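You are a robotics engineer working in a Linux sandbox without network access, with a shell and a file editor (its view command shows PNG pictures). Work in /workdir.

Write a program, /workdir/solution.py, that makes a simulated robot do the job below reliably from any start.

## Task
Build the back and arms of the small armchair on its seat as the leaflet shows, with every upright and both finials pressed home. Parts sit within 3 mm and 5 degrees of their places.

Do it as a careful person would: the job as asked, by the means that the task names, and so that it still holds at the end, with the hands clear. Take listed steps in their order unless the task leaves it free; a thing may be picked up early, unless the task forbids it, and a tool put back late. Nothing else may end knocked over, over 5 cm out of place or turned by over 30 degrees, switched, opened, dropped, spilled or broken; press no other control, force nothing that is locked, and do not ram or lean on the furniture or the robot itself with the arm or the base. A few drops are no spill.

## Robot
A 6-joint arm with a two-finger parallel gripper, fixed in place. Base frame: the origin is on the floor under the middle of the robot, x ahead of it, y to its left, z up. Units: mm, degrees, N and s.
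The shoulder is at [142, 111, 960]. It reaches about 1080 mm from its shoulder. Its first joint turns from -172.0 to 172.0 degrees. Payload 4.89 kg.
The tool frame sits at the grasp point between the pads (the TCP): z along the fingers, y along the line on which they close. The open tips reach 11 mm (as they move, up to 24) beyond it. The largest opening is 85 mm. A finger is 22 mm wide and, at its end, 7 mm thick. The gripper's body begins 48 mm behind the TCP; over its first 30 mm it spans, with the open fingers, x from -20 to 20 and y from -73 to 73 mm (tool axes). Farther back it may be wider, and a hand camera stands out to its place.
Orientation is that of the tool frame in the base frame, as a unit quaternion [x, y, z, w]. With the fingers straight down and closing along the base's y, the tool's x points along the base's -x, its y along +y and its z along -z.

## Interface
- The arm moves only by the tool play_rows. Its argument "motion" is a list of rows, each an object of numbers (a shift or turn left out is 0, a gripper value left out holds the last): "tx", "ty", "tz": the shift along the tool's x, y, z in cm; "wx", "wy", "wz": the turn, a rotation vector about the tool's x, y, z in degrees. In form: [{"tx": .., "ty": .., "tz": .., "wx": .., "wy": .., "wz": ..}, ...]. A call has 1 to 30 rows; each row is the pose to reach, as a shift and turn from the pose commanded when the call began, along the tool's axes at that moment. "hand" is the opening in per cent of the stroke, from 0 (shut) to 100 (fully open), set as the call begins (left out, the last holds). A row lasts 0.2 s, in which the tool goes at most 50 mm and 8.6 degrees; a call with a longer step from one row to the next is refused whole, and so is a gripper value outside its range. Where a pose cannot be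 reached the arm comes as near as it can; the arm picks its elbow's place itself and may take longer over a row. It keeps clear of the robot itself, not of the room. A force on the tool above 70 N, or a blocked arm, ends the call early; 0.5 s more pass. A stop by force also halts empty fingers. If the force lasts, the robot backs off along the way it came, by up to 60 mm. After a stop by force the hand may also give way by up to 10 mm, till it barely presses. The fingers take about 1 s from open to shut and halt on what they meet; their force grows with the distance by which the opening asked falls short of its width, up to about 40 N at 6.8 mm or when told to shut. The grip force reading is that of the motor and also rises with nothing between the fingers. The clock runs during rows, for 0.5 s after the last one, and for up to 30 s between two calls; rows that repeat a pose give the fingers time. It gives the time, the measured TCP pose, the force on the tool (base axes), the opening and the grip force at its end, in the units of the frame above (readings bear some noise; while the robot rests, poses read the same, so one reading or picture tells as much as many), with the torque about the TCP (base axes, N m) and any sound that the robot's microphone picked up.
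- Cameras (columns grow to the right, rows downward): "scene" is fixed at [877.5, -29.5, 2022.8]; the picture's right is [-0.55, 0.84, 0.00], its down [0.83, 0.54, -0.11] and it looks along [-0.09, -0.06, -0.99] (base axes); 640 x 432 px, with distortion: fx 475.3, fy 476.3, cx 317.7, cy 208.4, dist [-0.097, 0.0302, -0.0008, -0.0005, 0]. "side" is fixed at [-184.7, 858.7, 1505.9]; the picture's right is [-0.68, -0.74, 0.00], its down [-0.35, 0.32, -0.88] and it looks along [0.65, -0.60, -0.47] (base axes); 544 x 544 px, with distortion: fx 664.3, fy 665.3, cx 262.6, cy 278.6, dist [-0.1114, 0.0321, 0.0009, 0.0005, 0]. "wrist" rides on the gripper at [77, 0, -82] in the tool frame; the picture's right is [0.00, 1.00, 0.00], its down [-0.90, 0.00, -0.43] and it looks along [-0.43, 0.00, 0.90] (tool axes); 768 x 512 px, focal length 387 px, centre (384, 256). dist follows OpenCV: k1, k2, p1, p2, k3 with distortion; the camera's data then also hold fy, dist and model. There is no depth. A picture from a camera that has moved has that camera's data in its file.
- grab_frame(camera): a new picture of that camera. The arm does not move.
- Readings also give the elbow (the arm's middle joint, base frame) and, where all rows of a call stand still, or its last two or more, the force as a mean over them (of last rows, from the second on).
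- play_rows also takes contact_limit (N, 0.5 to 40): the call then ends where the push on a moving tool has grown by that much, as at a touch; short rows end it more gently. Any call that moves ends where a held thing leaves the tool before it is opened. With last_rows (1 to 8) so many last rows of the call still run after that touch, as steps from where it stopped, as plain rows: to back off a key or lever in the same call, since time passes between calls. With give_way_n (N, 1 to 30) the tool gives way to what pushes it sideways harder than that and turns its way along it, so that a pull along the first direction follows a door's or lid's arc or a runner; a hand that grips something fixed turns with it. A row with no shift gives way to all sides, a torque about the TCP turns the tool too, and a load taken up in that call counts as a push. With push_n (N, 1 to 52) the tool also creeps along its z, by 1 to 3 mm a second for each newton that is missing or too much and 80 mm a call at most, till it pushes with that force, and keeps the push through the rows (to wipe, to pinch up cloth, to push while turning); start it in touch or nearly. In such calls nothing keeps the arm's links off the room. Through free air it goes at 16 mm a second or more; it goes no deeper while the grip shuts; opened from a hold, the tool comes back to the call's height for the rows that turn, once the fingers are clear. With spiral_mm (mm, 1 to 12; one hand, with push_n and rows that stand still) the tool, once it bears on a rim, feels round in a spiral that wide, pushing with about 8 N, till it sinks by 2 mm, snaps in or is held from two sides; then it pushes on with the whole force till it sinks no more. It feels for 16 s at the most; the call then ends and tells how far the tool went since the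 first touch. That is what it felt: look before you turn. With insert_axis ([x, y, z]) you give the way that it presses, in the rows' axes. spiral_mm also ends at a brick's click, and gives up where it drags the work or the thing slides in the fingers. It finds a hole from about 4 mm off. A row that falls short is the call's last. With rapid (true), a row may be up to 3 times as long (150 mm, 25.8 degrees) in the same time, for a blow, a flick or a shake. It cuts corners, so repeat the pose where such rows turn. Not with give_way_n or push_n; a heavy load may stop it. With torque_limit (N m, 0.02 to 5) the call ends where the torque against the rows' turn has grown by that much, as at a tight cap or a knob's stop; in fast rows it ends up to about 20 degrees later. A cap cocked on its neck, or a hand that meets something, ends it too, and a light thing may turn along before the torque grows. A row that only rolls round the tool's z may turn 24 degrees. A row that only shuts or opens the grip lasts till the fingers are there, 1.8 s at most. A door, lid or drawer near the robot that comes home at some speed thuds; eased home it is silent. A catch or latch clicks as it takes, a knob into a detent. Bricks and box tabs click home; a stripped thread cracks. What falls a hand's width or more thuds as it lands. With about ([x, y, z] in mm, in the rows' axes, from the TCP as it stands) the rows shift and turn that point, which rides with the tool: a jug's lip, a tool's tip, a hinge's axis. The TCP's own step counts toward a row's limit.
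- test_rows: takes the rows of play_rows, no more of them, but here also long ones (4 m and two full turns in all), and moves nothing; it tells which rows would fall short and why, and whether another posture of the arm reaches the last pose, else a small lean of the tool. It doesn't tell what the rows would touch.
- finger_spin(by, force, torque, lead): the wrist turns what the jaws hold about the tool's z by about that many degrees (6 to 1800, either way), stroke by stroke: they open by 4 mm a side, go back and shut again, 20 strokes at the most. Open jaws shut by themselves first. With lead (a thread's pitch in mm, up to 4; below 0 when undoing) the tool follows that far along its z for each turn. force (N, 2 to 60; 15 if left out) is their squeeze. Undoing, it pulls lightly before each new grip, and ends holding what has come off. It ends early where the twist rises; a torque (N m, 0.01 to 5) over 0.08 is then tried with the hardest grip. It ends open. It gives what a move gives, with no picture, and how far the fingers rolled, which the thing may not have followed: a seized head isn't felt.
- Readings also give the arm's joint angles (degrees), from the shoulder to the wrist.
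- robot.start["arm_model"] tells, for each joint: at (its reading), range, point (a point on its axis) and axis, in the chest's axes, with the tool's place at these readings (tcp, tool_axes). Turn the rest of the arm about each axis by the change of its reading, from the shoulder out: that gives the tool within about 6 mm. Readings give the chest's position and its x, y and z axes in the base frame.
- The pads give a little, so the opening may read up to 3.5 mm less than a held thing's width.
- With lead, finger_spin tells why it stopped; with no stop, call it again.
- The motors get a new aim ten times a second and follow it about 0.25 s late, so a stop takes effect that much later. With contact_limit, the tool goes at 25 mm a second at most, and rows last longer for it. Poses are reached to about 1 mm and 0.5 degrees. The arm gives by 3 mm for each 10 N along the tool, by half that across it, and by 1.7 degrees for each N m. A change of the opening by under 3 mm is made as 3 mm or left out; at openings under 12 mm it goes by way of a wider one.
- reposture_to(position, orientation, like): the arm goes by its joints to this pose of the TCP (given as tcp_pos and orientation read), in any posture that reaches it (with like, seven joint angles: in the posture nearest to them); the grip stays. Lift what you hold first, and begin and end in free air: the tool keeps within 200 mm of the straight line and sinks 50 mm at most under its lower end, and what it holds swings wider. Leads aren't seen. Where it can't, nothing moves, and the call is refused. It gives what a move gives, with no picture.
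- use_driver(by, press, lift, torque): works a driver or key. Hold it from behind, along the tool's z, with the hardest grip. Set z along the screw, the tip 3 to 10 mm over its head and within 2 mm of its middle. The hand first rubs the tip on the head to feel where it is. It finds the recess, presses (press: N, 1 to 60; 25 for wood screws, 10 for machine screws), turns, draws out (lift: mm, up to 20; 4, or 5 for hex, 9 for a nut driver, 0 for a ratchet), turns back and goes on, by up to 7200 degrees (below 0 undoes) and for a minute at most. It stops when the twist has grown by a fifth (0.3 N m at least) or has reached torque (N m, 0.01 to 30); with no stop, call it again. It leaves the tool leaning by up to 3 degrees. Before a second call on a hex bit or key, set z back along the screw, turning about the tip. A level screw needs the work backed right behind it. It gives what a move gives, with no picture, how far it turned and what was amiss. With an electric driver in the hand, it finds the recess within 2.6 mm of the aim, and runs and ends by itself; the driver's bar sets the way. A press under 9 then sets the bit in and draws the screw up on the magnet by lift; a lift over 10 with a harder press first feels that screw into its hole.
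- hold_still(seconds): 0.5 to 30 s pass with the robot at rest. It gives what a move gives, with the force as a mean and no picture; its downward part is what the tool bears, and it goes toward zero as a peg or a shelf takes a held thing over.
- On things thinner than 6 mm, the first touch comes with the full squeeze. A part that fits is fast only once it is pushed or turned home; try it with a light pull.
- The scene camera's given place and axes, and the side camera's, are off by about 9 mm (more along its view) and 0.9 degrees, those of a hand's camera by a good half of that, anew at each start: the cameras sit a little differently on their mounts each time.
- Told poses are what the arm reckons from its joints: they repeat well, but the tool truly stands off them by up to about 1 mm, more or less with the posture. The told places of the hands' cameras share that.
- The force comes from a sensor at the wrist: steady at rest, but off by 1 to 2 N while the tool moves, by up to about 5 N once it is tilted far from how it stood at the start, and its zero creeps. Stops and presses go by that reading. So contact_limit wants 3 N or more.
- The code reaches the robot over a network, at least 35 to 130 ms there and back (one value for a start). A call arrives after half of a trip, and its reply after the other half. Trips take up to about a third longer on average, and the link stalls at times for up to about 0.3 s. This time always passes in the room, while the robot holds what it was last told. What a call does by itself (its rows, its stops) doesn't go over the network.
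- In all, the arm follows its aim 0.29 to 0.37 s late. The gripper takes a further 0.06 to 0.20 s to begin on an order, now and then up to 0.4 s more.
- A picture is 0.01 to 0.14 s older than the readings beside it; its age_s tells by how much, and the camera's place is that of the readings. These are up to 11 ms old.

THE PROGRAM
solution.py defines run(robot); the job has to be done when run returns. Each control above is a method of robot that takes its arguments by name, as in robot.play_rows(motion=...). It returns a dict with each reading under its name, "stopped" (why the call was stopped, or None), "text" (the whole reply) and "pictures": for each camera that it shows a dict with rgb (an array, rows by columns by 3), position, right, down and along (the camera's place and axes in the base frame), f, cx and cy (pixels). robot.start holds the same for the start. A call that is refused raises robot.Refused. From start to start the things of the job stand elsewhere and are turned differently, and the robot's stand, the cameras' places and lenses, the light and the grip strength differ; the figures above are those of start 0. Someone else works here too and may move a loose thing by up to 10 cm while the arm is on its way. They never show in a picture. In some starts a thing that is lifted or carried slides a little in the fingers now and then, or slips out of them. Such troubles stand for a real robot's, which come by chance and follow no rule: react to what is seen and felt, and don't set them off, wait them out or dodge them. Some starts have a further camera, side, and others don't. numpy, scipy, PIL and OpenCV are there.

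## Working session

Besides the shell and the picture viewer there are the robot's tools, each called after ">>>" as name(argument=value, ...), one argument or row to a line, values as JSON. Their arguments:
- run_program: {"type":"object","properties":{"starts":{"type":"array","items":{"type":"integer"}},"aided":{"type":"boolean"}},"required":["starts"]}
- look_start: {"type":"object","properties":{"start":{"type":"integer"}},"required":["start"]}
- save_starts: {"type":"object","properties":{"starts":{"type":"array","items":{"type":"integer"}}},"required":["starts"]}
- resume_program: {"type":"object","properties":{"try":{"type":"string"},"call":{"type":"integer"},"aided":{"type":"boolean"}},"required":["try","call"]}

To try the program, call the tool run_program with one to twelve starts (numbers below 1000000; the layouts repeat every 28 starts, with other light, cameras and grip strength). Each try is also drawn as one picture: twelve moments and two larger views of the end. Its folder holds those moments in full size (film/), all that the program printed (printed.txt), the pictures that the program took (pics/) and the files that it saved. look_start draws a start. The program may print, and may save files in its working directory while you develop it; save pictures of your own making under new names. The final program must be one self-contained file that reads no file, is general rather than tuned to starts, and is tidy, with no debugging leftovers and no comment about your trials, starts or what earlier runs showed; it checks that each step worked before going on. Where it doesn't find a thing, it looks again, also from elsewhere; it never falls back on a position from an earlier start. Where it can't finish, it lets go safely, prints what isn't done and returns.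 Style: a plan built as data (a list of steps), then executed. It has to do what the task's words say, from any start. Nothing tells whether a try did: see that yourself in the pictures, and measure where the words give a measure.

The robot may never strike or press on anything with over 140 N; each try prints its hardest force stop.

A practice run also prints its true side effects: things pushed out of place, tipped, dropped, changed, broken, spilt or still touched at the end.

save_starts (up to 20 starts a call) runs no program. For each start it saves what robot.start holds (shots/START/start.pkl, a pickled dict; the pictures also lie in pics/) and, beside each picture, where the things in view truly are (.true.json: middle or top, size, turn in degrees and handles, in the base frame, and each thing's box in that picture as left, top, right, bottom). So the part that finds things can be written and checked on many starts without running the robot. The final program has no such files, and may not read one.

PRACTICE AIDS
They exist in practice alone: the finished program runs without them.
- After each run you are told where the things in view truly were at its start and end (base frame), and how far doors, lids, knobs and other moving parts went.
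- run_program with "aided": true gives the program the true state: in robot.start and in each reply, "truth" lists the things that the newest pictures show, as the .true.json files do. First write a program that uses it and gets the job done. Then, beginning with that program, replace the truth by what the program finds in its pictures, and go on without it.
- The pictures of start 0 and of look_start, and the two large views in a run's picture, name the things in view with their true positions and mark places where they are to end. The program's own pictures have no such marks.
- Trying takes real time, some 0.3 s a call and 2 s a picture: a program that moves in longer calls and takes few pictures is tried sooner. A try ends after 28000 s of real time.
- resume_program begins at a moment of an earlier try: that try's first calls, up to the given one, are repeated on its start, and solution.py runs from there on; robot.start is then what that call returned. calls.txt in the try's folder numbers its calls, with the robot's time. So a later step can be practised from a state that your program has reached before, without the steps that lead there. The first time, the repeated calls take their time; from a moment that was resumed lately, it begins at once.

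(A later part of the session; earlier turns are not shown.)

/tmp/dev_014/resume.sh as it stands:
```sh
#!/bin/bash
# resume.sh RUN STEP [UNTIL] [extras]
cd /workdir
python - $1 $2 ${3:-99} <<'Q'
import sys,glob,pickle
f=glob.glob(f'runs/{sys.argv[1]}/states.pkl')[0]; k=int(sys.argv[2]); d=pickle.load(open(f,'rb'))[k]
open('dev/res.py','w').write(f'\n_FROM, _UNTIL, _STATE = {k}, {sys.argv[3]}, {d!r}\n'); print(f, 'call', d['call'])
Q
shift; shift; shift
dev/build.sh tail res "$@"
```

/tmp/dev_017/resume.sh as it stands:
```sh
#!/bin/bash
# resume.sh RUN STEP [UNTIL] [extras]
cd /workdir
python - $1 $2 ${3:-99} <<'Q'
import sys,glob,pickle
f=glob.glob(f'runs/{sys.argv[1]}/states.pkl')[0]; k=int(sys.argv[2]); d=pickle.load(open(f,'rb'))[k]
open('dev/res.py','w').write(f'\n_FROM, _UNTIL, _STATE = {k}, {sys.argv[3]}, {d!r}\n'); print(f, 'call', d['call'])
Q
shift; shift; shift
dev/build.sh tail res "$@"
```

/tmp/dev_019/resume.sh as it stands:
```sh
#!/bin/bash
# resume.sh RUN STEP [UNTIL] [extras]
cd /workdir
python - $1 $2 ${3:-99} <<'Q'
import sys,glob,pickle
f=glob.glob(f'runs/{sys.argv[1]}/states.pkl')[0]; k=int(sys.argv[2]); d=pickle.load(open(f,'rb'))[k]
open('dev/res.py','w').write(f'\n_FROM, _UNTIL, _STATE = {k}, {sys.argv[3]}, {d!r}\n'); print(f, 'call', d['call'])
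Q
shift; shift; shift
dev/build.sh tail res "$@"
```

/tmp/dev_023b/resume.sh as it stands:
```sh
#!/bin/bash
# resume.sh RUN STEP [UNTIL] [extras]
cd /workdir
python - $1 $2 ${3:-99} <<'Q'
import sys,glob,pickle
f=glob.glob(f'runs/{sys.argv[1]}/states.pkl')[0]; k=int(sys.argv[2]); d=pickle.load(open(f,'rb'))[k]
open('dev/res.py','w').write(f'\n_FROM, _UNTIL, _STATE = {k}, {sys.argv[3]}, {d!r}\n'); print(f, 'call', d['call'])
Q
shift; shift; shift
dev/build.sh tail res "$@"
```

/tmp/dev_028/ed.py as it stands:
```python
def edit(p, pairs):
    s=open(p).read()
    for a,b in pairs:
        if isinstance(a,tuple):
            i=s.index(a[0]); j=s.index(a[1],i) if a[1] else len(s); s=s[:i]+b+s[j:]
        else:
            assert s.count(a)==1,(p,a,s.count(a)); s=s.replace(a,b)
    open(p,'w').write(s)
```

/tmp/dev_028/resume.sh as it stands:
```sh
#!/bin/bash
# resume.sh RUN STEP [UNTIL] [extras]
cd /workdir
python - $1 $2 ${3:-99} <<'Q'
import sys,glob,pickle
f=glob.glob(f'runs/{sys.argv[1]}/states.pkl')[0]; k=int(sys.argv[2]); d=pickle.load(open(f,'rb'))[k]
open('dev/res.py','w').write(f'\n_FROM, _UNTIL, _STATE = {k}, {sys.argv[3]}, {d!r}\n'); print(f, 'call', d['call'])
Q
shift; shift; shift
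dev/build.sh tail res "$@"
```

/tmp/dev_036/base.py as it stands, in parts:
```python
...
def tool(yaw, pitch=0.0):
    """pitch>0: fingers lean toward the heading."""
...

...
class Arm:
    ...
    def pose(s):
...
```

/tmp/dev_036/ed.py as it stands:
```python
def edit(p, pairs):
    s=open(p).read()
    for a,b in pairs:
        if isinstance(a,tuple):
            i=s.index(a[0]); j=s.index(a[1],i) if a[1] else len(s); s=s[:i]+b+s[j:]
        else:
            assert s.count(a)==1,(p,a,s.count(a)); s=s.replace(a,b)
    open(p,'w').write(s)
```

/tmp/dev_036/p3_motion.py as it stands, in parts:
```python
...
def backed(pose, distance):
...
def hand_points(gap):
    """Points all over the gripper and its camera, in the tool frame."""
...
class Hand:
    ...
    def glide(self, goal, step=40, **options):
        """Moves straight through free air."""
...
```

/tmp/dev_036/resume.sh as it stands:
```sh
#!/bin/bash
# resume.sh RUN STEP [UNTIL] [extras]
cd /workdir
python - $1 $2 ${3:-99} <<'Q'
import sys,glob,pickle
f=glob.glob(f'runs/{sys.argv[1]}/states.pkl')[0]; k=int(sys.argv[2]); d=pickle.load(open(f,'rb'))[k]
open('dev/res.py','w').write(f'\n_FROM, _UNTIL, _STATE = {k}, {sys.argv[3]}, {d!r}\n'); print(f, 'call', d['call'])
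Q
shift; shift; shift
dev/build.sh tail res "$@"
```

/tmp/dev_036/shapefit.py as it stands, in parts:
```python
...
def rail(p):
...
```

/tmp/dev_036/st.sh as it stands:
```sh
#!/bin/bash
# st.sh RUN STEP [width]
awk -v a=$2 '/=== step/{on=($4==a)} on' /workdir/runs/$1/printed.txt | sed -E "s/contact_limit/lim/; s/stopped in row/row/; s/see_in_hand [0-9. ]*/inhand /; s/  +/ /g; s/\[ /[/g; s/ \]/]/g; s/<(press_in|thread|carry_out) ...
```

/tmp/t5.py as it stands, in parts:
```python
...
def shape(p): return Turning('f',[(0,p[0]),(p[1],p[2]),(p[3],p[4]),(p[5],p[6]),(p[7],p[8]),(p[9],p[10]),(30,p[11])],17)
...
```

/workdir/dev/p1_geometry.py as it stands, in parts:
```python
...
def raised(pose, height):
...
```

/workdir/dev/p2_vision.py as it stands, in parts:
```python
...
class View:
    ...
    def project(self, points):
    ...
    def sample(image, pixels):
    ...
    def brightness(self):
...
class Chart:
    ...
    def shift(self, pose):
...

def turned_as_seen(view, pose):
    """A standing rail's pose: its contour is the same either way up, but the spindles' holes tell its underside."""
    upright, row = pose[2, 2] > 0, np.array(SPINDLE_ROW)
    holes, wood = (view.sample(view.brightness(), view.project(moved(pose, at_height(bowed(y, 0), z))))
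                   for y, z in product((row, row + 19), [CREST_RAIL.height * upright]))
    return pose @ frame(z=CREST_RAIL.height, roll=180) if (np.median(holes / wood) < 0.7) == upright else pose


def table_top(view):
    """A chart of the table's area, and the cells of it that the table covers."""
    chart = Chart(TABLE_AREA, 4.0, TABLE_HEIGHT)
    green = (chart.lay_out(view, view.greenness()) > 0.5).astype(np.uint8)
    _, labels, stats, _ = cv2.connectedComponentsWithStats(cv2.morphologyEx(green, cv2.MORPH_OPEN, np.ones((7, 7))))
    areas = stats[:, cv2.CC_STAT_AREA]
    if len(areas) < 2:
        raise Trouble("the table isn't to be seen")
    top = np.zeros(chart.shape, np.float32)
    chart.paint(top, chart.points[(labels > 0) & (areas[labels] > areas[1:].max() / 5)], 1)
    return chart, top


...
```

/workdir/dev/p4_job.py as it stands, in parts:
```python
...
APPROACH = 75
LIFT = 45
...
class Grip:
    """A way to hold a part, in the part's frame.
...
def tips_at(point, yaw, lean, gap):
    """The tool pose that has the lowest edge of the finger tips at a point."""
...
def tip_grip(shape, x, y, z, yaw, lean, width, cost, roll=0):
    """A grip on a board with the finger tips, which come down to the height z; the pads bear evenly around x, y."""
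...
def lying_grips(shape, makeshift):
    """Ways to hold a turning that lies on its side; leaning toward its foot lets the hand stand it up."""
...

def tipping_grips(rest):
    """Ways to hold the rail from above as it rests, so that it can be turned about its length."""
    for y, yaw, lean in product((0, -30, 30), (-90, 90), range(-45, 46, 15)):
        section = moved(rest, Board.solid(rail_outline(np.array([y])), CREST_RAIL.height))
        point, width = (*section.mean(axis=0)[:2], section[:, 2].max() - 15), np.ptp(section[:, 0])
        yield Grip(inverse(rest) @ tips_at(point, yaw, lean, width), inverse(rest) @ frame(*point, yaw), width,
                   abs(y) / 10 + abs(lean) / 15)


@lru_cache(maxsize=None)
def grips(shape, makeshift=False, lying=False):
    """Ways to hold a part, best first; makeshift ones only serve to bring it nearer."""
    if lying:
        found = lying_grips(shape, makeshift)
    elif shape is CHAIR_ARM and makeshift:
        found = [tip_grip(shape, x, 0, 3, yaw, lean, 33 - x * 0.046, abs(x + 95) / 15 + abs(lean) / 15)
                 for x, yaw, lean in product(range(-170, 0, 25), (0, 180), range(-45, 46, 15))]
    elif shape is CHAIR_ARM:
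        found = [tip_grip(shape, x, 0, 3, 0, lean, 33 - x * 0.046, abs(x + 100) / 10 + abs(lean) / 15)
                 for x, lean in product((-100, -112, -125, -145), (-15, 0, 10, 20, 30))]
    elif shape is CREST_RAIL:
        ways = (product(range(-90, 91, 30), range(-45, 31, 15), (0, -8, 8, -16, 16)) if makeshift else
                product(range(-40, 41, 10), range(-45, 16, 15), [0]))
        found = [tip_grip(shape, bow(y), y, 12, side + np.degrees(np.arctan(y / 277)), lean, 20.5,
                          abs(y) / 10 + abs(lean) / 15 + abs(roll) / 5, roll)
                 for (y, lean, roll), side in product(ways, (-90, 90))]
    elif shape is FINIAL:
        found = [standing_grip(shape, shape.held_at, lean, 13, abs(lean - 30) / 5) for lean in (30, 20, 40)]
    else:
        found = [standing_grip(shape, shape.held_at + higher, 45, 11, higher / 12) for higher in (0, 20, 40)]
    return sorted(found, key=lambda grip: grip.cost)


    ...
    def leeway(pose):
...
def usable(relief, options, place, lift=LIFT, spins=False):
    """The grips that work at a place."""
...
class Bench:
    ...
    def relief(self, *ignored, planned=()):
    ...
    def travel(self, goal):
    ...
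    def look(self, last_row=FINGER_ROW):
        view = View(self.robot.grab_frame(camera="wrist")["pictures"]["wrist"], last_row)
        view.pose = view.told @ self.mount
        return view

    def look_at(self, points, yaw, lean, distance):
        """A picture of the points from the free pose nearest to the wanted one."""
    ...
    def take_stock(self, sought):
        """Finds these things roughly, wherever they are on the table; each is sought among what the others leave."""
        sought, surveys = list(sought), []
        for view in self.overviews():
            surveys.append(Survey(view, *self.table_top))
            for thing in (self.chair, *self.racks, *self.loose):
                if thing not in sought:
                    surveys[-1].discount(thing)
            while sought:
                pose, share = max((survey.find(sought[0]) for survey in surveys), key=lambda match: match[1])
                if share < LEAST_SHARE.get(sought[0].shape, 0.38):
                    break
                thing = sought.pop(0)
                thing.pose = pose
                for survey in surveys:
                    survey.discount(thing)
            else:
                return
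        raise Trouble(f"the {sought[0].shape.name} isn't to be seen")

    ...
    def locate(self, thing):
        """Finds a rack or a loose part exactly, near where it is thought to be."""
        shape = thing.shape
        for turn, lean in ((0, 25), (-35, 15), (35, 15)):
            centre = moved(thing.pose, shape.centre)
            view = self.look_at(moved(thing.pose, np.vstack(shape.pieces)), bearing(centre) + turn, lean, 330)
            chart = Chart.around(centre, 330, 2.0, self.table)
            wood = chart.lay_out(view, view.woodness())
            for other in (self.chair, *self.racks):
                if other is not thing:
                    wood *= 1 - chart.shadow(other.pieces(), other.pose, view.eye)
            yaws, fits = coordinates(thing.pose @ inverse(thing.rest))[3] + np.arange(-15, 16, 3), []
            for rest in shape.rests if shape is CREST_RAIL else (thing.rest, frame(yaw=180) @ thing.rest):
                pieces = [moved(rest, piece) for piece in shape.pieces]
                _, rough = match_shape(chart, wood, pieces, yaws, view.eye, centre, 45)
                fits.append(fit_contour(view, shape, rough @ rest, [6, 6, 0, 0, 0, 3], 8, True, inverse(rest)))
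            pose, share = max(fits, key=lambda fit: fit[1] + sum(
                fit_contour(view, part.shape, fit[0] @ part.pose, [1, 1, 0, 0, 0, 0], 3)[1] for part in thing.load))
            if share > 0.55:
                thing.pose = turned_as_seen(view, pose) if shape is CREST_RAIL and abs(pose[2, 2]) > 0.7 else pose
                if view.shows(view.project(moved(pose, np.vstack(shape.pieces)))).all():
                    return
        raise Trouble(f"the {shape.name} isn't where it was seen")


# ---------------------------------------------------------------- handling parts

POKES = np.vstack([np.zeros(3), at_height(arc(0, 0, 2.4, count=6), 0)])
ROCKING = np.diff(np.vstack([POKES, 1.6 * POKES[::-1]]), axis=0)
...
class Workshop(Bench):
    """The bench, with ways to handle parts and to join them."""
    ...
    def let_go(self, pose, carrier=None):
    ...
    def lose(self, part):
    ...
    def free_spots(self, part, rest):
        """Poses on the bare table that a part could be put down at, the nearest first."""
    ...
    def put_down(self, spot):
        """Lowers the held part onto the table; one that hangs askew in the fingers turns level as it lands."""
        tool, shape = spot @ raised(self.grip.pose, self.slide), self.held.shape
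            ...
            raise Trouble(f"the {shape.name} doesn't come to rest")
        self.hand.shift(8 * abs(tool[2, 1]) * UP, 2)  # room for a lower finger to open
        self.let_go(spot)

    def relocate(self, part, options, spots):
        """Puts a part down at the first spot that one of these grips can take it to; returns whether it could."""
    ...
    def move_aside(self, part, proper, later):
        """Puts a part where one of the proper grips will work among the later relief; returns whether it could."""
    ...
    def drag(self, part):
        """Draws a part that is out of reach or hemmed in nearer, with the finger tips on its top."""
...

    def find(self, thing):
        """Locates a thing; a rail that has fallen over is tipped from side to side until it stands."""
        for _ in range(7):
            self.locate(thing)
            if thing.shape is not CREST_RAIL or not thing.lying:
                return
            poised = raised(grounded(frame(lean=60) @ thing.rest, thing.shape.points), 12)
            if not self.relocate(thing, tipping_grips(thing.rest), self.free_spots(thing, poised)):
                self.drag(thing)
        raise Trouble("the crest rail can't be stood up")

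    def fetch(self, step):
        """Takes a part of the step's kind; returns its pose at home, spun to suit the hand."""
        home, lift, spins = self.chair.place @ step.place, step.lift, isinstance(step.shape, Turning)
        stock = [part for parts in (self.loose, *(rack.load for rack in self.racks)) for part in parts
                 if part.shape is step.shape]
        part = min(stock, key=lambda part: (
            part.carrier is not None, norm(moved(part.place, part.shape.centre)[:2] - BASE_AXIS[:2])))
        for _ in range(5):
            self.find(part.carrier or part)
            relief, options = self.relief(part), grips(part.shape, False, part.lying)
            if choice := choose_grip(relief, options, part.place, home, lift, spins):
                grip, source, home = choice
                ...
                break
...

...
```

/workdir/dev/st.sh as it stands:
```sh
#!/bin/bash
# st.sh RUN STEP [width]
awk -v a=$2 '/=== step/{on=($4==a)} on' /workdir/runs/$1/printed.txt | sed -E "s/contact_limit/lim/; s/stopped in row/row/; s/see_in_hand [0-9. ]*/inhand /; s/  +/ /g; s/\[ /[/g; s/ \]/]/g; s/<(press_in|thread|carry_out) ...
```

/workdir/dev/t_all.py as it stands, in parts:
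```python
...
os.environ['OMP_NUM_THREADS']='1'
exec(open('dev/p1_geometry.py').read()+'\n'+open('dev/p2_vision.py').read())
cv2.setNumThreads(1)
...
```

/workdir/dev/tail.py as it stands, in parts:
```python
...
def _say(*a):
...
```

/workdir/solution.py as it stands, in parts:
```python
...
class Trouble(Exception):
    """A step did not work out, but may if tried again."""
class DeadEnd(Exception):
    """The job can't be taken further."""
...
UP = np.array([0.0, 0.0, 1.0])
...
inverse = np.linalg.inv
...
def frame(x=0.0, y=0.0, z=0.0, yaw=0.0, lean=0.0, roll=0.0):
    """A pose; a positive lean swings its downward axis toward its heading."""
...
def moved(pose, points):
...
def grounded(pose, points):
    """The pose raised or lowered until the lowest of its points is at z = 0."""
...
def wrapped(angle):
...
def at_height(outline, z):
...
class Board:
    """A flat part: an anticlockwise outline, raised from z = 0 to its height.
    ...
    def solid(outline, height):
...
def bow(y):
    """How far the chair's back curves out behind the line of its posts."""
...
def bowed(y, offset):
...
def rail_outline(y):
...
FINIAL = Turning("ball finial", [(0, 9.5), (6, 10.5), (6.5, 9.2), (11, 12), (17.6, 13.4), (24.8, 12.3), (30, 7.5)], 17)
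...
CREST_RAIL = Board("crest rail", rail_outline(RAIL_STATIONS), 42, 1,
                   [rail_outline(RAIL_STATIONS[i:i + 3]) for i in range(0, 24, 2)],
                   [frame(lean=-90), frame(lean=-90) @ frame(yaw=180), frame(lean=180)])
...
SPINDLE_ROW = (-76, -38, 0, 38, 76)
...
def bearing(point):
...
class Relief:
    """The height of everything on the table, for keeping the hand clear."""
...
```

```bash
cd /workdir && python - <<'P'
import sys; sys.path.insert(0,'dev')
from ed import edit
edit('dev/p2_vision.py',[
(('''def turned_as_seen(view, pose):''','''def table_top(view):'''),
'''def turned_as_seen(view, pose):
    """The rail's pose, turned over if need be: only the spindles' holes tell its underside from its top."""
    top_shows, row = moved(inverse(pose), view.eye)[2] > 0, np.array(SPINDLE_ROW)
    spots = [moved(pose, at_height(bowed(y, 0), CREST_RAIL.height * top_shows)) for y in (row, row + 19)]
    holes, wood = view.sample(view.brightness() + 1, view.project(spots))
    return pose @ frame(z=CREST_RAIL.height, roll=180) if (np.median(holes / wood) < 0.7) == top_shows else pose


'''),
])
edit('dev/p4_job.py',[
(('''def tipping_grips(rest):''','''@lru_cache(maxsize=None)
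def grips('''),
'''def rail_grips(makeshift, lying):
    """Ways to hold the rail. One that lies on its side is scooped up where it curves off the table."""
    leans = range(-45, 31 if makeshift else 16, 15)
    if lying and makeshift:
        for rest, y, yaw, lean in product(CREST_RAIL.rests[1:], (0, -30, 30), (-90, 90), leans):
            section = moved(rest, Board.solid(rail_outline(np.array([y])), CREST_RAIL.height))
            point, width = (*section.mean(axis=0)[:2], section[:, 2].max() - 15), np.ptp(section[:, 0])
            yield Grip(inverse(rest) @ tips_at(point, yaw, lean, width), inverse(rest) @ frame(*point, yaw), width,
                       abs(y) / 10 + abs(lean) / 15)
        return
    if lying:
        ways = product((0, -30, 30, -120, 120), (-45, 45))
    else:
        ways = product(range(-90, 91, 30), (0, -8, 8, -16, 16)) if makeshift else product(range(-40, 41, 10), [0])
    for (y, roll), side, lean in product(ways, (-90, 90), leans):
        yield tip_grip(CREST_RAIL, bow(y), y, 12, side + np.degrees(np.arctan(y / 277)), lean, 20.5,
                       abs(y) / 10 + abs(lean) / 15 + abs(roll) / 5, roll)


'''),
('''    if lying:
        found = lying_grips(shape, makeshift)
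''','''    if shape is CREST_RAIL:
        found = rail_grips(makeshift, lying)
    elif lying:
        found = lying_grips(shape, makeshift)
'''),
(('''    elif shape is CREST_RAIL:
        ways = (product''','''    elif shape is FINIAL:'''),''),
('''                thing.pose = turned_as_seen(view, pose) if shape is CREST_RAIL and abs(pose[2, 2]) > 0.7 else pose
''','''                thing.pose = pose
'''),
('''.all():
                    return
        raise Trouble(f"the {shape.name} isn't where it was seen")''','''.all():
                    return view
        raise Trouble(f"the {shape.name} isn't where it was seen")'''),
('''"""Finds a rack or a loose part exactly, near where it is thought to be."""''','''"""Finds a rack or a loose part exactly, near where it is thought to be; returns the picture."""'''),
('''        self.hand.shift(8 * abs(tool[2, 1]) * UP, 2)  # room for a lower finger to open
''',''),
(('''    def find(self, thing):
        """Locates a thing;''','''    def fetch(self, step):'''),
'''    def find(self, thing):
        """Locates a thing. A rail on its side is stood up; one that is upside down is first tipped onto its side."""
        for _ in range(6):
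            view = self.locate(thing)
            if thing.shape is not CREST_RAIL:
                return
            on_side = abs(thing.pose[2, 2]) < 0.7
            if on_side:
                ahead, across = bearing(thing.pose[:3, 3]), np.degrees(np.arctan2(*thing.pose[1::-1, 2]))
                yaw = ahead + wrapped(2 * (across - ahead)) / 2
                view = self.look_at(moved(thing.pose, CREST_RAIL.points), yaw, 35, 260)
            thing.pose = turned_as_seen(view, thing.pose)
            if not thing.lying:
                return
            options = grips(CREST_RAIL, not on_side, True)
            rest = CREST_RAIL.flat if on_side else grounded(frame(lean=60) @ thing.rest, CREST_RAIL.points)
            if not (self.relocate(thing, options, self.free_spots(thing, rest))
                    or self.move_aside(thing, options, self.relief(thing))):
                self.drag(thing)
        raise Trouble("the crest rail can't be stood up")

'''),
])
P
cat >> dev/tail.py <<'P'


_tas = turned_as_seen


def turned_as_seen(view, pose):
    out = _tas(view, pose)
    row = np.array(SPINDLE_ROW)
    eye = moved(inverse(pose), view.eye)
    h, w = view.sample(view.brightness() + 1, view.project([moved(pose, at_height(bowed(y, 0), 42 * (eye[2] > 0))) for y in (row, row + 19)]))
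    _say("holes", (h / w).round(2).tolist(), "eye", eye, "TURNED" if out is not pose else "")
    return out
P
cat > dev/x_lost.py <<'P'

_restore0 = _restore
def _restore(s, d):
    _restore0(s, d)
    s.take_stock([*s.racks, *s.loose])
def _stop_here(self, step, home, tops):
    raise SystemExit
_thread0 = Workshop.find
def _findx(self, thing):
    _thread0(self, thing)
    if thing.shape is CREST_RAIL and _DONE_AFTER_FIND:
        _say("STANDS")
        raise DeadEnd("test")
Workshop.find = _findx
_DONE_AFTER_FIND = True
P
dev/resume.sh 035_start5106 15 15 x_lost && python - <<'P'
exec(open('/workdir/solution.py').read().split('# ======')[0])
import time
for rest in CREST_RAIL.rests[1:]:
  for yaw in (0,90,180,270):
    t=time.time(); r=Relief(740,[]); pose=frame(750,200,740,yaw)@rest
    u=usable(r,grips(CREST_RAIL,False,True),pose); m=usable(r,grips(CREST_RAIL,True,True),pose)
    print(pose[:3,2].round(),pose[2,0].round(),len(u),len(m),[(round(g.hinge[1,3]),g.roll,round(g.cost,1)) for g in u[:6]],round(time.time()-t,2))
P
```

```text
runs/035_start5106/states.pkl call 875
[1. 0. 0.] -1.0 1 36 [(-120, 45, 24.0)] 0.35
[0. 1. 0.] -1.0 10 14 [(-120, -45, 21.0), (-120, 45, 21.0), (120, -45, 21.0), (120, 45, 21.0), (-120, -45, 22.0), (-120, 45, 22.0)] 0.28
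[-1.  0.  0.] -1.0 16 36 [(-120, -45, 21.0), (-120, 45, 21.0), (120, -45, 21.0), (120, 45, 21.0), (-120, -45, 22.0), (-120, -45, 22.0)] 0.38
[-0. -1.  0.] -1.0 11 14 [(-120, -45, 21.0), (120, -45, 21.0), (-120, -45, 22.0), (-120, -45, 22.0), (-120, 45, 22.0), (120, -45, 22.0)] 0.25
[1. 0. 0.] 1.0 3 36 [(0, 45, 12.0), (-30, 45, 15.0), (30, 45, 15.0)] 0.3
[0. 1. 0.] 1.0 14 14 [(0, -45, 9.0), (0, 45, 9.0), (0, -45, 10.0), (0, 45, 10.0), (0, 45, 10.0), (-30, -45, 12.0)] 0.32
[-1.  0.  0.] 1.0 30 36 [(0, -45, 9.0), (0, 45, 9.0), (0, -45, 10.0), (0, -45, 10.0), (0, 45, 10.0), (0, 45, 10.0)] 0.4
[-0. -1.  0.] 1.0 18 14 [(0, -45, 9.0), (0, -45, 10.0), (0, -45, 10.0), (0, 45, 10.0), (0, -45, 11.0), (0, 45, 12.0)] 0.28
[-0.  0. -1.] 0.0 0 36 [] 0.29
[-0. -0. -1.] 0.0 0 14 [] 0.2
[ 0. -0. -1.] 0.0 0 36 [] 0.28
[ 0.  0. -1.] 0.0 0 14 [] 0.19
```

>>> resume_program(
  try="runs/035_start5106",
  call=892,
  aided=true,
)

```text
start 5106: the program ran to its end; ended at 1652 s after 49 calls; force stops 0; side effects: none; picture: runs/043_start5106/film.png
truly, at the start (base frame, mm): chair arm middle [743.0, -547.0, 749.0], turned -88.0 degrees; chair arm middle [651.0, -676.0, 749.0], turned -63.0 degrees; curved crest rail middle [800.0, 282.0, 761.0], turned -161.0 degrees; back post middle [842.0, 162.0, 883.0], turned -86.0 degrees; back post middle [846.0, 106.0, 883.0], turned -86.0 degrees; long spindle middle [786.0, 158.0, 863.0], turned -86.0 degrees; long spindle middle [790.0, 102.0, 863.0], turned -86.0 degrees; long spindle middle [730.0, 154.0, 863.0], turned -86.0 degrees; long spindle middle [734.0, 98.0, 863.0], turned -86.0 degrees; long spindle middle [676.0, 122.0, 863.0], turned -86.0 degrees; arm stump middle [758.0, -368.0, 814.0], turned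 -93.0 degrees; arm stump middle [755.0, -424.0, 814.0], turned -93.0 degrees; short spindle middle [702.0, -366.0, 814.0], turned -93.0 degrees; short spindle middle [699.0, -422.0, 814.0], turned -93.0 degrees; ball finial middle [646.0, -363.0, 791.0], turned -93.0 degrees; ball finial middle [643.0, -419.0, 791.0], turned -93.0 degrees
truly, at the end (base frame, mm): chair arm middle [709.0, -271.0, 876.0], turned -90.0 degrees; chair arm middle [709.0, -30.0, 876.0], turned -90.0 degrees; curved crest rail middle [762.0, 282.0, 761.0], turned 172.0 degrees; back post middle [797.0, -30.0, 882.0], turned -163.0 degrees; back post middle [798.0, -270.0, 882.0], turned -114.0 degrees; long spindle middle [814.0, -74.0, 861.0], turned -155.0 degrees; long spindle middle [814.0, -226.0, 861.0], turned -96.0 degrees; long spindle middle [822.0, -112.0, 861.0], turned -155.0 degrees; long spindle middle [822.0, -188.0, 861.0], turned -83.0 degrees; long spindle middle [824.0, -150.0, 861.0], turned -108.0 degrees; arm stump middle [632.0, -270.0, 812.0], turned -103.0 degrees; arm stump middle [632.0, -30.0, 812.0], turned -105.0 degrees; short spindle middle [715.0, -270.0, 812.0], turned -85.0 degrees; short spindle middle [715.0, -30.0, 812.0], turned -62.0 degrees; ball finial middle [646.0, -363.0, 791.0], turned -93.0 degrees; ball finial middle [643.0, -419.0, 791.0], turned -93.0 degrees
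 gap 54.7 0.0   
[923] fit#5 locate 0.97 0.29 crest rail moved [1.5 1.4 0.  0.  0.  0.2] share 0.97 yaw -98.0 true-fit [ 0.5 -0.4 -0.7] yaw 172.0 tilt 0
[923] holes [0.9900000095367432, 1.0199999809265137, 1.0099999904632568, 1.0, 0.9300000071525574] eye [172.2 -46.4 298. ] 
[923] STANDS
Stopped, as test. Not done: put on crest rail, press on finial, press on finial.
.                                                                                                                                                                                                                                                                                                                                                                                                                                                                                                                                                                                                                                                                                                                            
.                                                                                                                                                                                                                                                                                                                                                                                                                                                                                                                                                                                                                                                                                                                            
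.                                                                                                                                                                                                                                                                                                                                                                                                                                                                                                                                                                                                                                                                                                                            
calls 924 real 79 cpu 6
```

```bash
cd /workdir && dev/st.sh 043_start5106 15 | grep -v post_top | cut -c1-200 | head -60
```

```text
[878] === step 15 put on crest rail t=1523
[885] fit#2 locate 0.18 0.77 crest rail moved [-7.1 1.2 37. 1. 90. -1.] share 0.77 yaw -91.2 true-fit [-0.5 -0.1 -1.] yaw 178.0 tilt 90
[887] holes [0.30000001192092896, 1.100000023841858, 1.0, 0.949999988079071, 1.9199999570846558] eye [-183.2 -59.4 189.3] 
[888] set_gap<drag<find hand: 16.5 [771.5 147.6 932.6] F [-1.1 0.3 -1.5] M0.17 gap 13.9 0.0 
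[894] shift<drag<find lim: 4 [796.9 214.2 785.4] F [-0.3 -0.2 0.8] M0.03 gap 13.9 0.1 row 24: touch 
[895] shift<drag<find [797. 214.1 785.3] F [-1.9 -0.2 6.] M0.07 gap 13.9 0.1 
[896] shift<drag<find [782.4 265.2 785.3] F [1.2 -2.5 5.5] M0.10 gap 13.9 0.0 
[897] shift<drag<find [781.3 266.5 812.1] F [-0.1 -0.3 -0.3] M0.01 gap 13.9 0.1 
[899] fit#3 locate 0.20 1.00 crest rail moved [0. 1.1 1.8 -0. 0. 0.] share 1.00 yaw -91.2 true-fit [-0.2 -0.1 -1.] yaw 178.0 tilt 90
[901] holes [0.9800000190734863, 1.0700000524520874, 0.9800000190734863, 0.9599999785423279, 0.8700000047683716] eye [-183.6 0.9 198.8] 
[902] set_gap<take<relocate hand: 64.7 [780.3 194.2 932.1] F [-1.4 0.2 -1.3] M0.20 gap 55.3 0.1 
[905] fit#4 confirm crest rail moved [0. -0.2 0.3 -0. 0. 0.] share 1.00 yaw -91.2 true-fit [0. 0.2 -1.] yaw 178.0 tilt 90
[910] set_gap<take<relocate hand: 0.0 [663.7 255.2 789.5] F [-1.3 0.7 0.] M0.46 gap 19.2 27.4 
[911] shift<lift<take lim: 6 [664.4 254.6 833.2] F [-1.4 0.1 -3.4] M0.12 gap 19.2 28.1 
[917] shift<put_down<relocate lim: 6 [640.3 309.8 784.7] F [1.7 -0.9 2.] M0.25 gap 19.2 27.8 
[918] shift<put_down<relocate lim: 6 [639.9 309.9 784.5] F [0.6 -0.3 1.1] M0.06 gap 19.2 27.8 row 4: touch 
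[919] set_gap<let_go<put_down hand: 64.7 [640. 309.9 784.5] F [1.1 -0.5 0.3] M0.17 gap 54.7 0.0 
[923] fit#5 locate 0.97 0.29 crest rail moved [1.5 1.4 0. 0. 0. 0.2] share 0.97 yaw -98.0 true-fit [0.5 -0.4 -0.7] yaw 172.0 tilt 0
[923] holes [0.9900000095367432, 1.0199999809265137, 1.0099999904632568, 1.0, 0.9300000071525574] eye [172.2 -46.4 298.] 
[923] STANDS
Stopped, as test. Not done: put on crest rail, press on finial, press on finial.
. 
. 
. 
calls 924 real 79 cpu 6
```

```bash
cd /workdir && cat > dev/x_fell.py <<'P'

_slip0, _tas1, _find0 = Workshop.slip_over, turned_as_seen, Workshop.find
_X = {"n": 0, "fool": 0}
def _slipx(self, step, home, tops):
    if step.shape is not CREST_RAIL:
        return _slip0(self, step, home, tops)
    if _X["n"] >= len(_CASES):
        raise DeadEnd("test")
    lean, skip, _X["fool"] = _CASES[_X["n"]]
    _X["n"] += 1
    part, relief = self.held, self.relief()
    for spot in self.free_spots(part, grounded(frame(lean=lean) @ part.shape.flat, part.shape.points)):
        tool = spot @ self.grip.pose
        if relief.leeway([tool, raised(tool, LIFT), backed(tool, APPROACH)], hand_points(self.grip.opening)) > 5:
            skip -= 1
            if skip < 0:
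                break
    _say("INJECT", lean, spot[:3, 3], spot[:3, 2], _X)
    self.put_down(spot)
    self.loose.remove(part); self.lose(part)
    self.take_stock([*self.racks, *self.loose])
    self.fetch(step)
    return _slipx(self, step, home, tops)
Workshop.slip_over = _slipx
def turned_as_seen(view, pose):
    out = _tas1(view, pose)
    if _X["fool"] and abs(out[2, 2]) < 0.7:
        return out @ frame(z=42, roll=180)
    if out[2, 2] < -0.7:
        _X["fool"] = 0
    return out
_CASES = [(-60, 0, 0), (60, 3, 0), (-60, 5, 1), (60, 11, 1)]
P
dev/resume.sh 035_start5111 15 15 x_fell
```

```text
runs/035_start5111/states.pkl call 806
```

>>> resume_program(
  try="runs/035_start5111",
  call=806,
  aided=true,
)

```text
start 5111: the program ran to its end; ended at 1697 s after 128 calls; force stops 0; side effects: none; picture: runs/044_start5111/film.png
truly, at the start (base frame, mm): chair arm middle [832.0, -348.0, 749.0], turned -84.0 degrees; chair arm middle [762.0, -456.0, 749.0], turned -103.0 degrees; curved crest rail middle [790.0, 433.0, 761.0], turned 4.0 degrees; back post middle [947.0, 283.0, 883.0], turned -86.0 degrees; back post middle [951.0, 227.0, 883.0], turned -86.0 degrees; long spindle middle [891.0, 279.0, 863.0], turned -86.0 degrees; long spindle middle [895.0, 223.0, 863.0], turned -86.0 degrees; long spindle middle [835.0, 275.0, 863.0], turned -86.0 degrees; long spindle middle [839.0, 219.0, 863.0], turned -86.0 degrees; long spindle middle [781.0, 243.0, 863.0], turned -86.0 degrees; arm stump middle [786.0, -218.0, 814.0], turned -92.0 degrees; arm stump middle [784.0, -274.0, 814.0], turned -92.0 degrees; short spindle middle [730.0, -216.0, 814.0], turned -92.0 degrees; short spindle middle [728.0, -272.0, 814.0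], turned -92.0 degrees; ball finial middle [674.0, -214.0, 791.0], turned -92.0 degrees; ball finial middle [672.0, -270.0, 791.0], turned -92.0 degrees
truly, at the end (base frame, mm): chair arm middle [759.0, 120.0, 876.0], turned -90.0 degrees; chair arm middle [760.0, -120.0, 876.0], turned -90.0 degrees; curved crest rail middle [677.0, -443.0, 761.0], turned -65.0 degrees; back post middle [848.0, 120.0, 882.0], turned -135.0 degrees; back post middle [849.0, -120.0, 882.0], turned -114.0 degrees; long spindle middle [864.0, 76.0, 861.0], turned -169.0 degrees; long spindle middle [864.0, -76.0, 861.0], turned -102.0 degrees; long spindle middle [872.0, 38.0, 861.0], turned -163.0 degrees; long spindle middle [872.0, -38.0, 861.0], turned -99.0 degrees; long spindle middle [874.0, 0.0, 861.0], turned -104.0 degrees; arm stump middle [682.0, -120.0, 812.0], turned -86.0 degrees; arm stump middle [682.0, 120.0, 812.0], turned -95.0 degrees; short spindle middle [766.0, -120.0, 812.0], turned -84.0 degrees; short spindle middle [765.0, 120.0, 812.0], turned -61.0 degrees; ball finial middle [674.0, -214.0, 791.0], turned -92.0 degrees; ball finial middle [672.0, -270.0, 791.0], turned -92.0 degrees
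    shift<put_down<set_back {'contact_limit': 6} [ 692.6 -434.7  783.9] F [-0.7  0.8 -1.2] M0.14 gap 20.7 33.7   
[931]    shift<put_down<set_back {'contact_limit': 6} [ 692.8 -434.7  776.3] F [-1.1  1.7  2.7] M0.15 gap 20.7 34.2 stopped in row 9: touch  
[932]    set_gap<let_go<put_down {'hand': 37.6} [ 692.8 -434.7  776.3] F [-0.7  1.   0. ] M0.15 gap 32.3 0.1   
.                                                                                                                                                                                                                                                                                                                                                                                                                                                                                                                                                                                                                                                                                                                            
.                                                                                                                                                                                                                                                                                                                                                                                                                                                                                                                                                                                                                                                                                                                            
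.                                                                                                                                                                                                                                                                                                                                                                                                                                                                                                                                                                                                                                                                                                                            
calls 934 real 243 cpu 21
```

```bash
cd /workdir && dev/st.sh 044_start5111 15 | grep -E "locate|TROUBLE|INJECT|holes|hand: 0|find crest|Error|drag<find lim" | sed 's/\(\.[0-9][0-9]\)[0-9]*/\1/g'| cut -c1-170 | head -90
```

```text
[812] fit#2 locate 1.00 0.11 crest rail moved [0.2 0.5 0. 0. 0. 0.] share 1.00 yaw 94.5 true-fit [0. -1.1 -0.4] yaw 4.0 tilt 0
[812] holes [0.99, 1.00, 0.99, 0.99, 0.92] eye [-176.9 56.3 293.1] 
[820] set_gap<take<fetch hand: 0.0 [789.4 451.6 775.2] F [-0.7 0.7 0.4] M0.19 gap 20.7 34.1 
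[821] INJECT -60 [960. -566. 771.8] [0. 0.9 0.5] n: 1, fool: 0
[821] TROUBLE there is no free way for the hand in way_to<travel<put_down<_slipx
[822] set_gap<free_hand hand: 0.0 [789.3 451.9 820.5] F [-0.6 0.7 -1.5] M0.04 gap 20.7 33.8 
[832] find crest rail [729.8 357.5 740. 118. -0. 0.] 0.66 true-fit [-4.1 -7.6 0.] yaw 29.0 tilt 0
[839] fit#7 locate 1.00 0.17 crest rail moved [-4.6 7.6 0.4 0. 0. 0.7] share 1.00 yaw 118.7 true-fit [0.5 0.1 -0.4] yaw 29.0 tilt 0
[839] holes [1.00, 1.02, 0.98, 0.95, 0.86] eye [170.8 57.2 292.7] 
[845] set_gap<take<fetch hand: 0.0 [712.1 372.5 776.1] F [-0.6 0.8 0.8] M0.19 gap 20.7 33.8 
[846] INJECT 60 [714.6 402.7 758.] [-0.8 0.4 0.5] n: 2, fool: 0
[860] find crest rail [676.7 427.9 740. -20. -0. 0.] 0.63 true-fit [-4.2 -3.2 0.] yaw -108.0 tilt 0
[862] fit#9 locate 1.00 0.06 crest rail moved [-2.1 -4.7 0.4 0. 0. 1.9] share 1.00 yaw -18.1 true-fit [-0.7 0.3 -0.4] yaw -108.0 tilt 0
[862] holes [0.95, 1.0, 0.97, 0.99, 0.89] eye [-193.3 -20.1 291.2] 
[871] set_gap<take<fetch hand: 0.0 [698.5 416.1 775.3] F [-0.8 1.1 0.2] M0.31 gap 20.7 34.0 
[872] INJECT -60 [960. -566. 771.8] [0. 0.9 0.5] n: 3, fool: 1
[872] TROUBLE there is no free way for the hand in way_to<travel<put_down<_slipx
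[873] set_gap<free_hand hand: 0.0 [698.2 416.1 820.4] F [-0.7 0.9 -2.1] M0.14 gap 20.7 33.6 
[883] find crest rail [672. 411. 740. 4. -0. 0.] 0.63 true-fit [-3. -11.5 0.] yaw -88.0 tilt 0
[890] fit#14 locate 1.00 0.16 crest rail moved [-3.3 -11.1 0.4 0. 0. -1.4] share 1.00 yaw 2.6 true-fit [-0.5 -0. -0.4] yaw -88.0 tilt 0
[890] holes [0.98, 1.0, 0.97, 0.97, 0.87] eye [-179.7 -28.7 291.2] 
[899] set_gap<take<fetch hand: 0.0 [694.4 401.4 775.3] F [-0.9 1.1 0.3] M0.28 gap 20.7 34.1 
[900] INJECT 60 [797.3 -405.4 758.] [-0.4 -0.8 0.5] n: 4, fool: 1
[913] find crest rail [759.8 -460.8 740. 46. -0. 0.] 0.76 true-fit [-0.4 -2. 0.] yaw -44.0 tilt 0
[916] fit#16 locate 1.00 0.11 crest rail moved [-0.4 -1.7 0.4 0. 0. 0.] share 1.00 yaw 46.0 true-fit [-1.3 -0.5 -0.4] yaw -44.0 tilt 0
[916] holes [0.98, 1.00, 0.99, 0.99, 0.89] eye [-196. 26.8 292.3] 
[924] set_gap<take<fetch hand: 0.0 [778.2 -443.5 776.3] F [-0.9 0.9 1.1] M0.24 gap 20.7 34.3 
[926] set_gap<free_hand<withdraw hand: 0.0 [778.4 -443.9 820.6] F [-0.6 0.8 -1.7] M0.16 gap 20.7 33.5 
```

```bash
cd /workdir && python - <<'P'
import sys; sys.path.insert(0,'dev')
from ed import edit
edit('dev/x_fell.py',[
('grounded(frame(lean=lean) @ part.shape.flat, part.shape.points))','raised(grounded(frame(lean=lean) @ part.shape.flat, part.shape.points), 22))'),
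('    self.put_down(spot)\n','    self.travel(raised(tool, 30)); self.hand.glide(tool); self.let_go(spot)\n'),
('_CASES = [(-60, 0, 0), (60, 3, 0), (-60, 5, 1), (60, 11, 1)]','_CASES = [(-72, 0, 0), (72, 3, 0), (-72, 5, 1), (72, 2, 1)]'),
])
edit('dev/p4_job.py',[
('''            rest = CREST_RAIL.flat if on_side else grounded(frame(lean=60) @ thing.rest, CREST_RAIL.points)
''','''            rest = CREST_RAIL.flat if on_side else TIPPED
'''),
('''POKES = np.vstack(''','''TIPPED = raised(grounded(frame(lean=60) @ CREST_RAIL.rests[-1], CREST_RAIL.points), 8)
POKES = np.vstack('''),
])
P
dev/resume.sh 035_start5111 15 15 x_fell
```

```text
runs/035_start5111/states.pkl call 806
```

>>> resume_program(
  try="runs/035_start5111",
  call=806,
  aided=true,
)

```text
start 5111: the program ran to its end; ended at 1987 s after 186 calls; force stops 0; side effects: armchair crest on the floor; picture: runs/045_start5111/film.png
truly, at the start (base frame, mm): chair arm middle [832.0, -348.0, 749.0], turned -84.0 degrees; chair arm middle [762.0, -456.0, 749.0], turned -103.0 degrees; curved crest rail middle [790.0, 433.0, 761.0], turned 4.0 degrees; back post middle [947.0, 283.0, 883.0], turned -86.0 degrees; back post middle [951.0, 227.0, 883.0], turned -86.0 degrees; long spindle middle [891.0, 279.0, 863.0], turned -86.0 degrees; long spindle middle [895.0, 223.0, 863.0], turned -86.0 degrees; long spindle middle [835.0, 275.0, 863.0], turned -86.0 degrees; long spindle middle [839.0, 219.0, 863.0], turned -86.0 degrees; long spindle middle [781.0, 243.0, 863.0], turned -86.0 degrees; arm stump middle [786.0, -218.0, 814.0], turned -92.0 degrees; arm stump middle [784.0, -274.0, 814.0], turned -92.0 degrees; short spindle middle [730.0, -216.0, 814.0], turned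 -92.0 degrees; short spindle middle [728.0, -272.0, 814.0], turned -92.0 degrees; ball finial middle [674.0, -214.0, 791.0], turned -92.0 degrees; ball finial middle [672.0, -270.0, 791.0], turned -92.0 degrees
truly, at the end (base frame, mm): chair arm middle [759.0, 120.0, 876.0], turned -90.0 degrees; chair arm middle [760.0, -120.0, 876.0], turned -90.0 degrees; curved crest rail middle [293.0, 141.0, 28.0], turned 135.0 degrees; back post middle [848.0, 120.0, 882.0], turned -135.0 degrees; back post middle [849.0, -120.0, 882.0], turned -114.0 degrees; long spindle middle [864.0, 76.0, 861.0], turned -169.0 degrees; long spindle middle [864.0, -76.0, 861.0], turned -102.0 degrees; long spindle middle [872.0, 38.0, 861.0], turned -163.0 degrees; long spindle middle [872.0, -38.0, 861.0], turned -99.0 degrees; long spindle middle [874.0, 0.0, 861.0], turned -104.0 degrees; arm stump middle [682.0, -120.0, 812.0], turned -86.0 degrees; arm stump middle [682.0, 120.0, 812.0], turned -95.0 degrees; short spindle middle [766.0, -120.0, 812.0], turned -84.0 degrees; short spindle middle [765.0, 120.0, 812.0], turned -61.0 degrees; ball finial middle [674.0, -214.0, 791.0], turned -92.0 degrees; ball finial middle [672.0, -270.0, 791.0], turned -92.0 degrees
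 0.11 true-fit [-854.2  418.6 -733. ] yaw 135.0 tilt 90
[991] find crest rail [1276.7  392.1  740.    18.    -0.     0. ] 0.06 true-fit [-991.2 -253.6 -733. ] yaw 135.0 tilt 90
[991] TROUBLE the crest rail isn't to be seen in take_stock<carry_out<_carry2<run
Stopped, as the crest rail isn't to be seen. Not done: put on crest rail, press on finial, press on finial.
.                                                                                                                                                                                                                                                                                                                                                                                                                                                                                                                                                                                                                                                                                                                            
.                                                                                                                                                                                                                                                                                                                                                                                                                                                                                                                                                                                                                                                                                                                            
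.                                                                                                                                                                                                                                                                                                                                                                                                                                                                                                                                                                                                                                                                                                                            
calls 992 real 601 cpu 225
```

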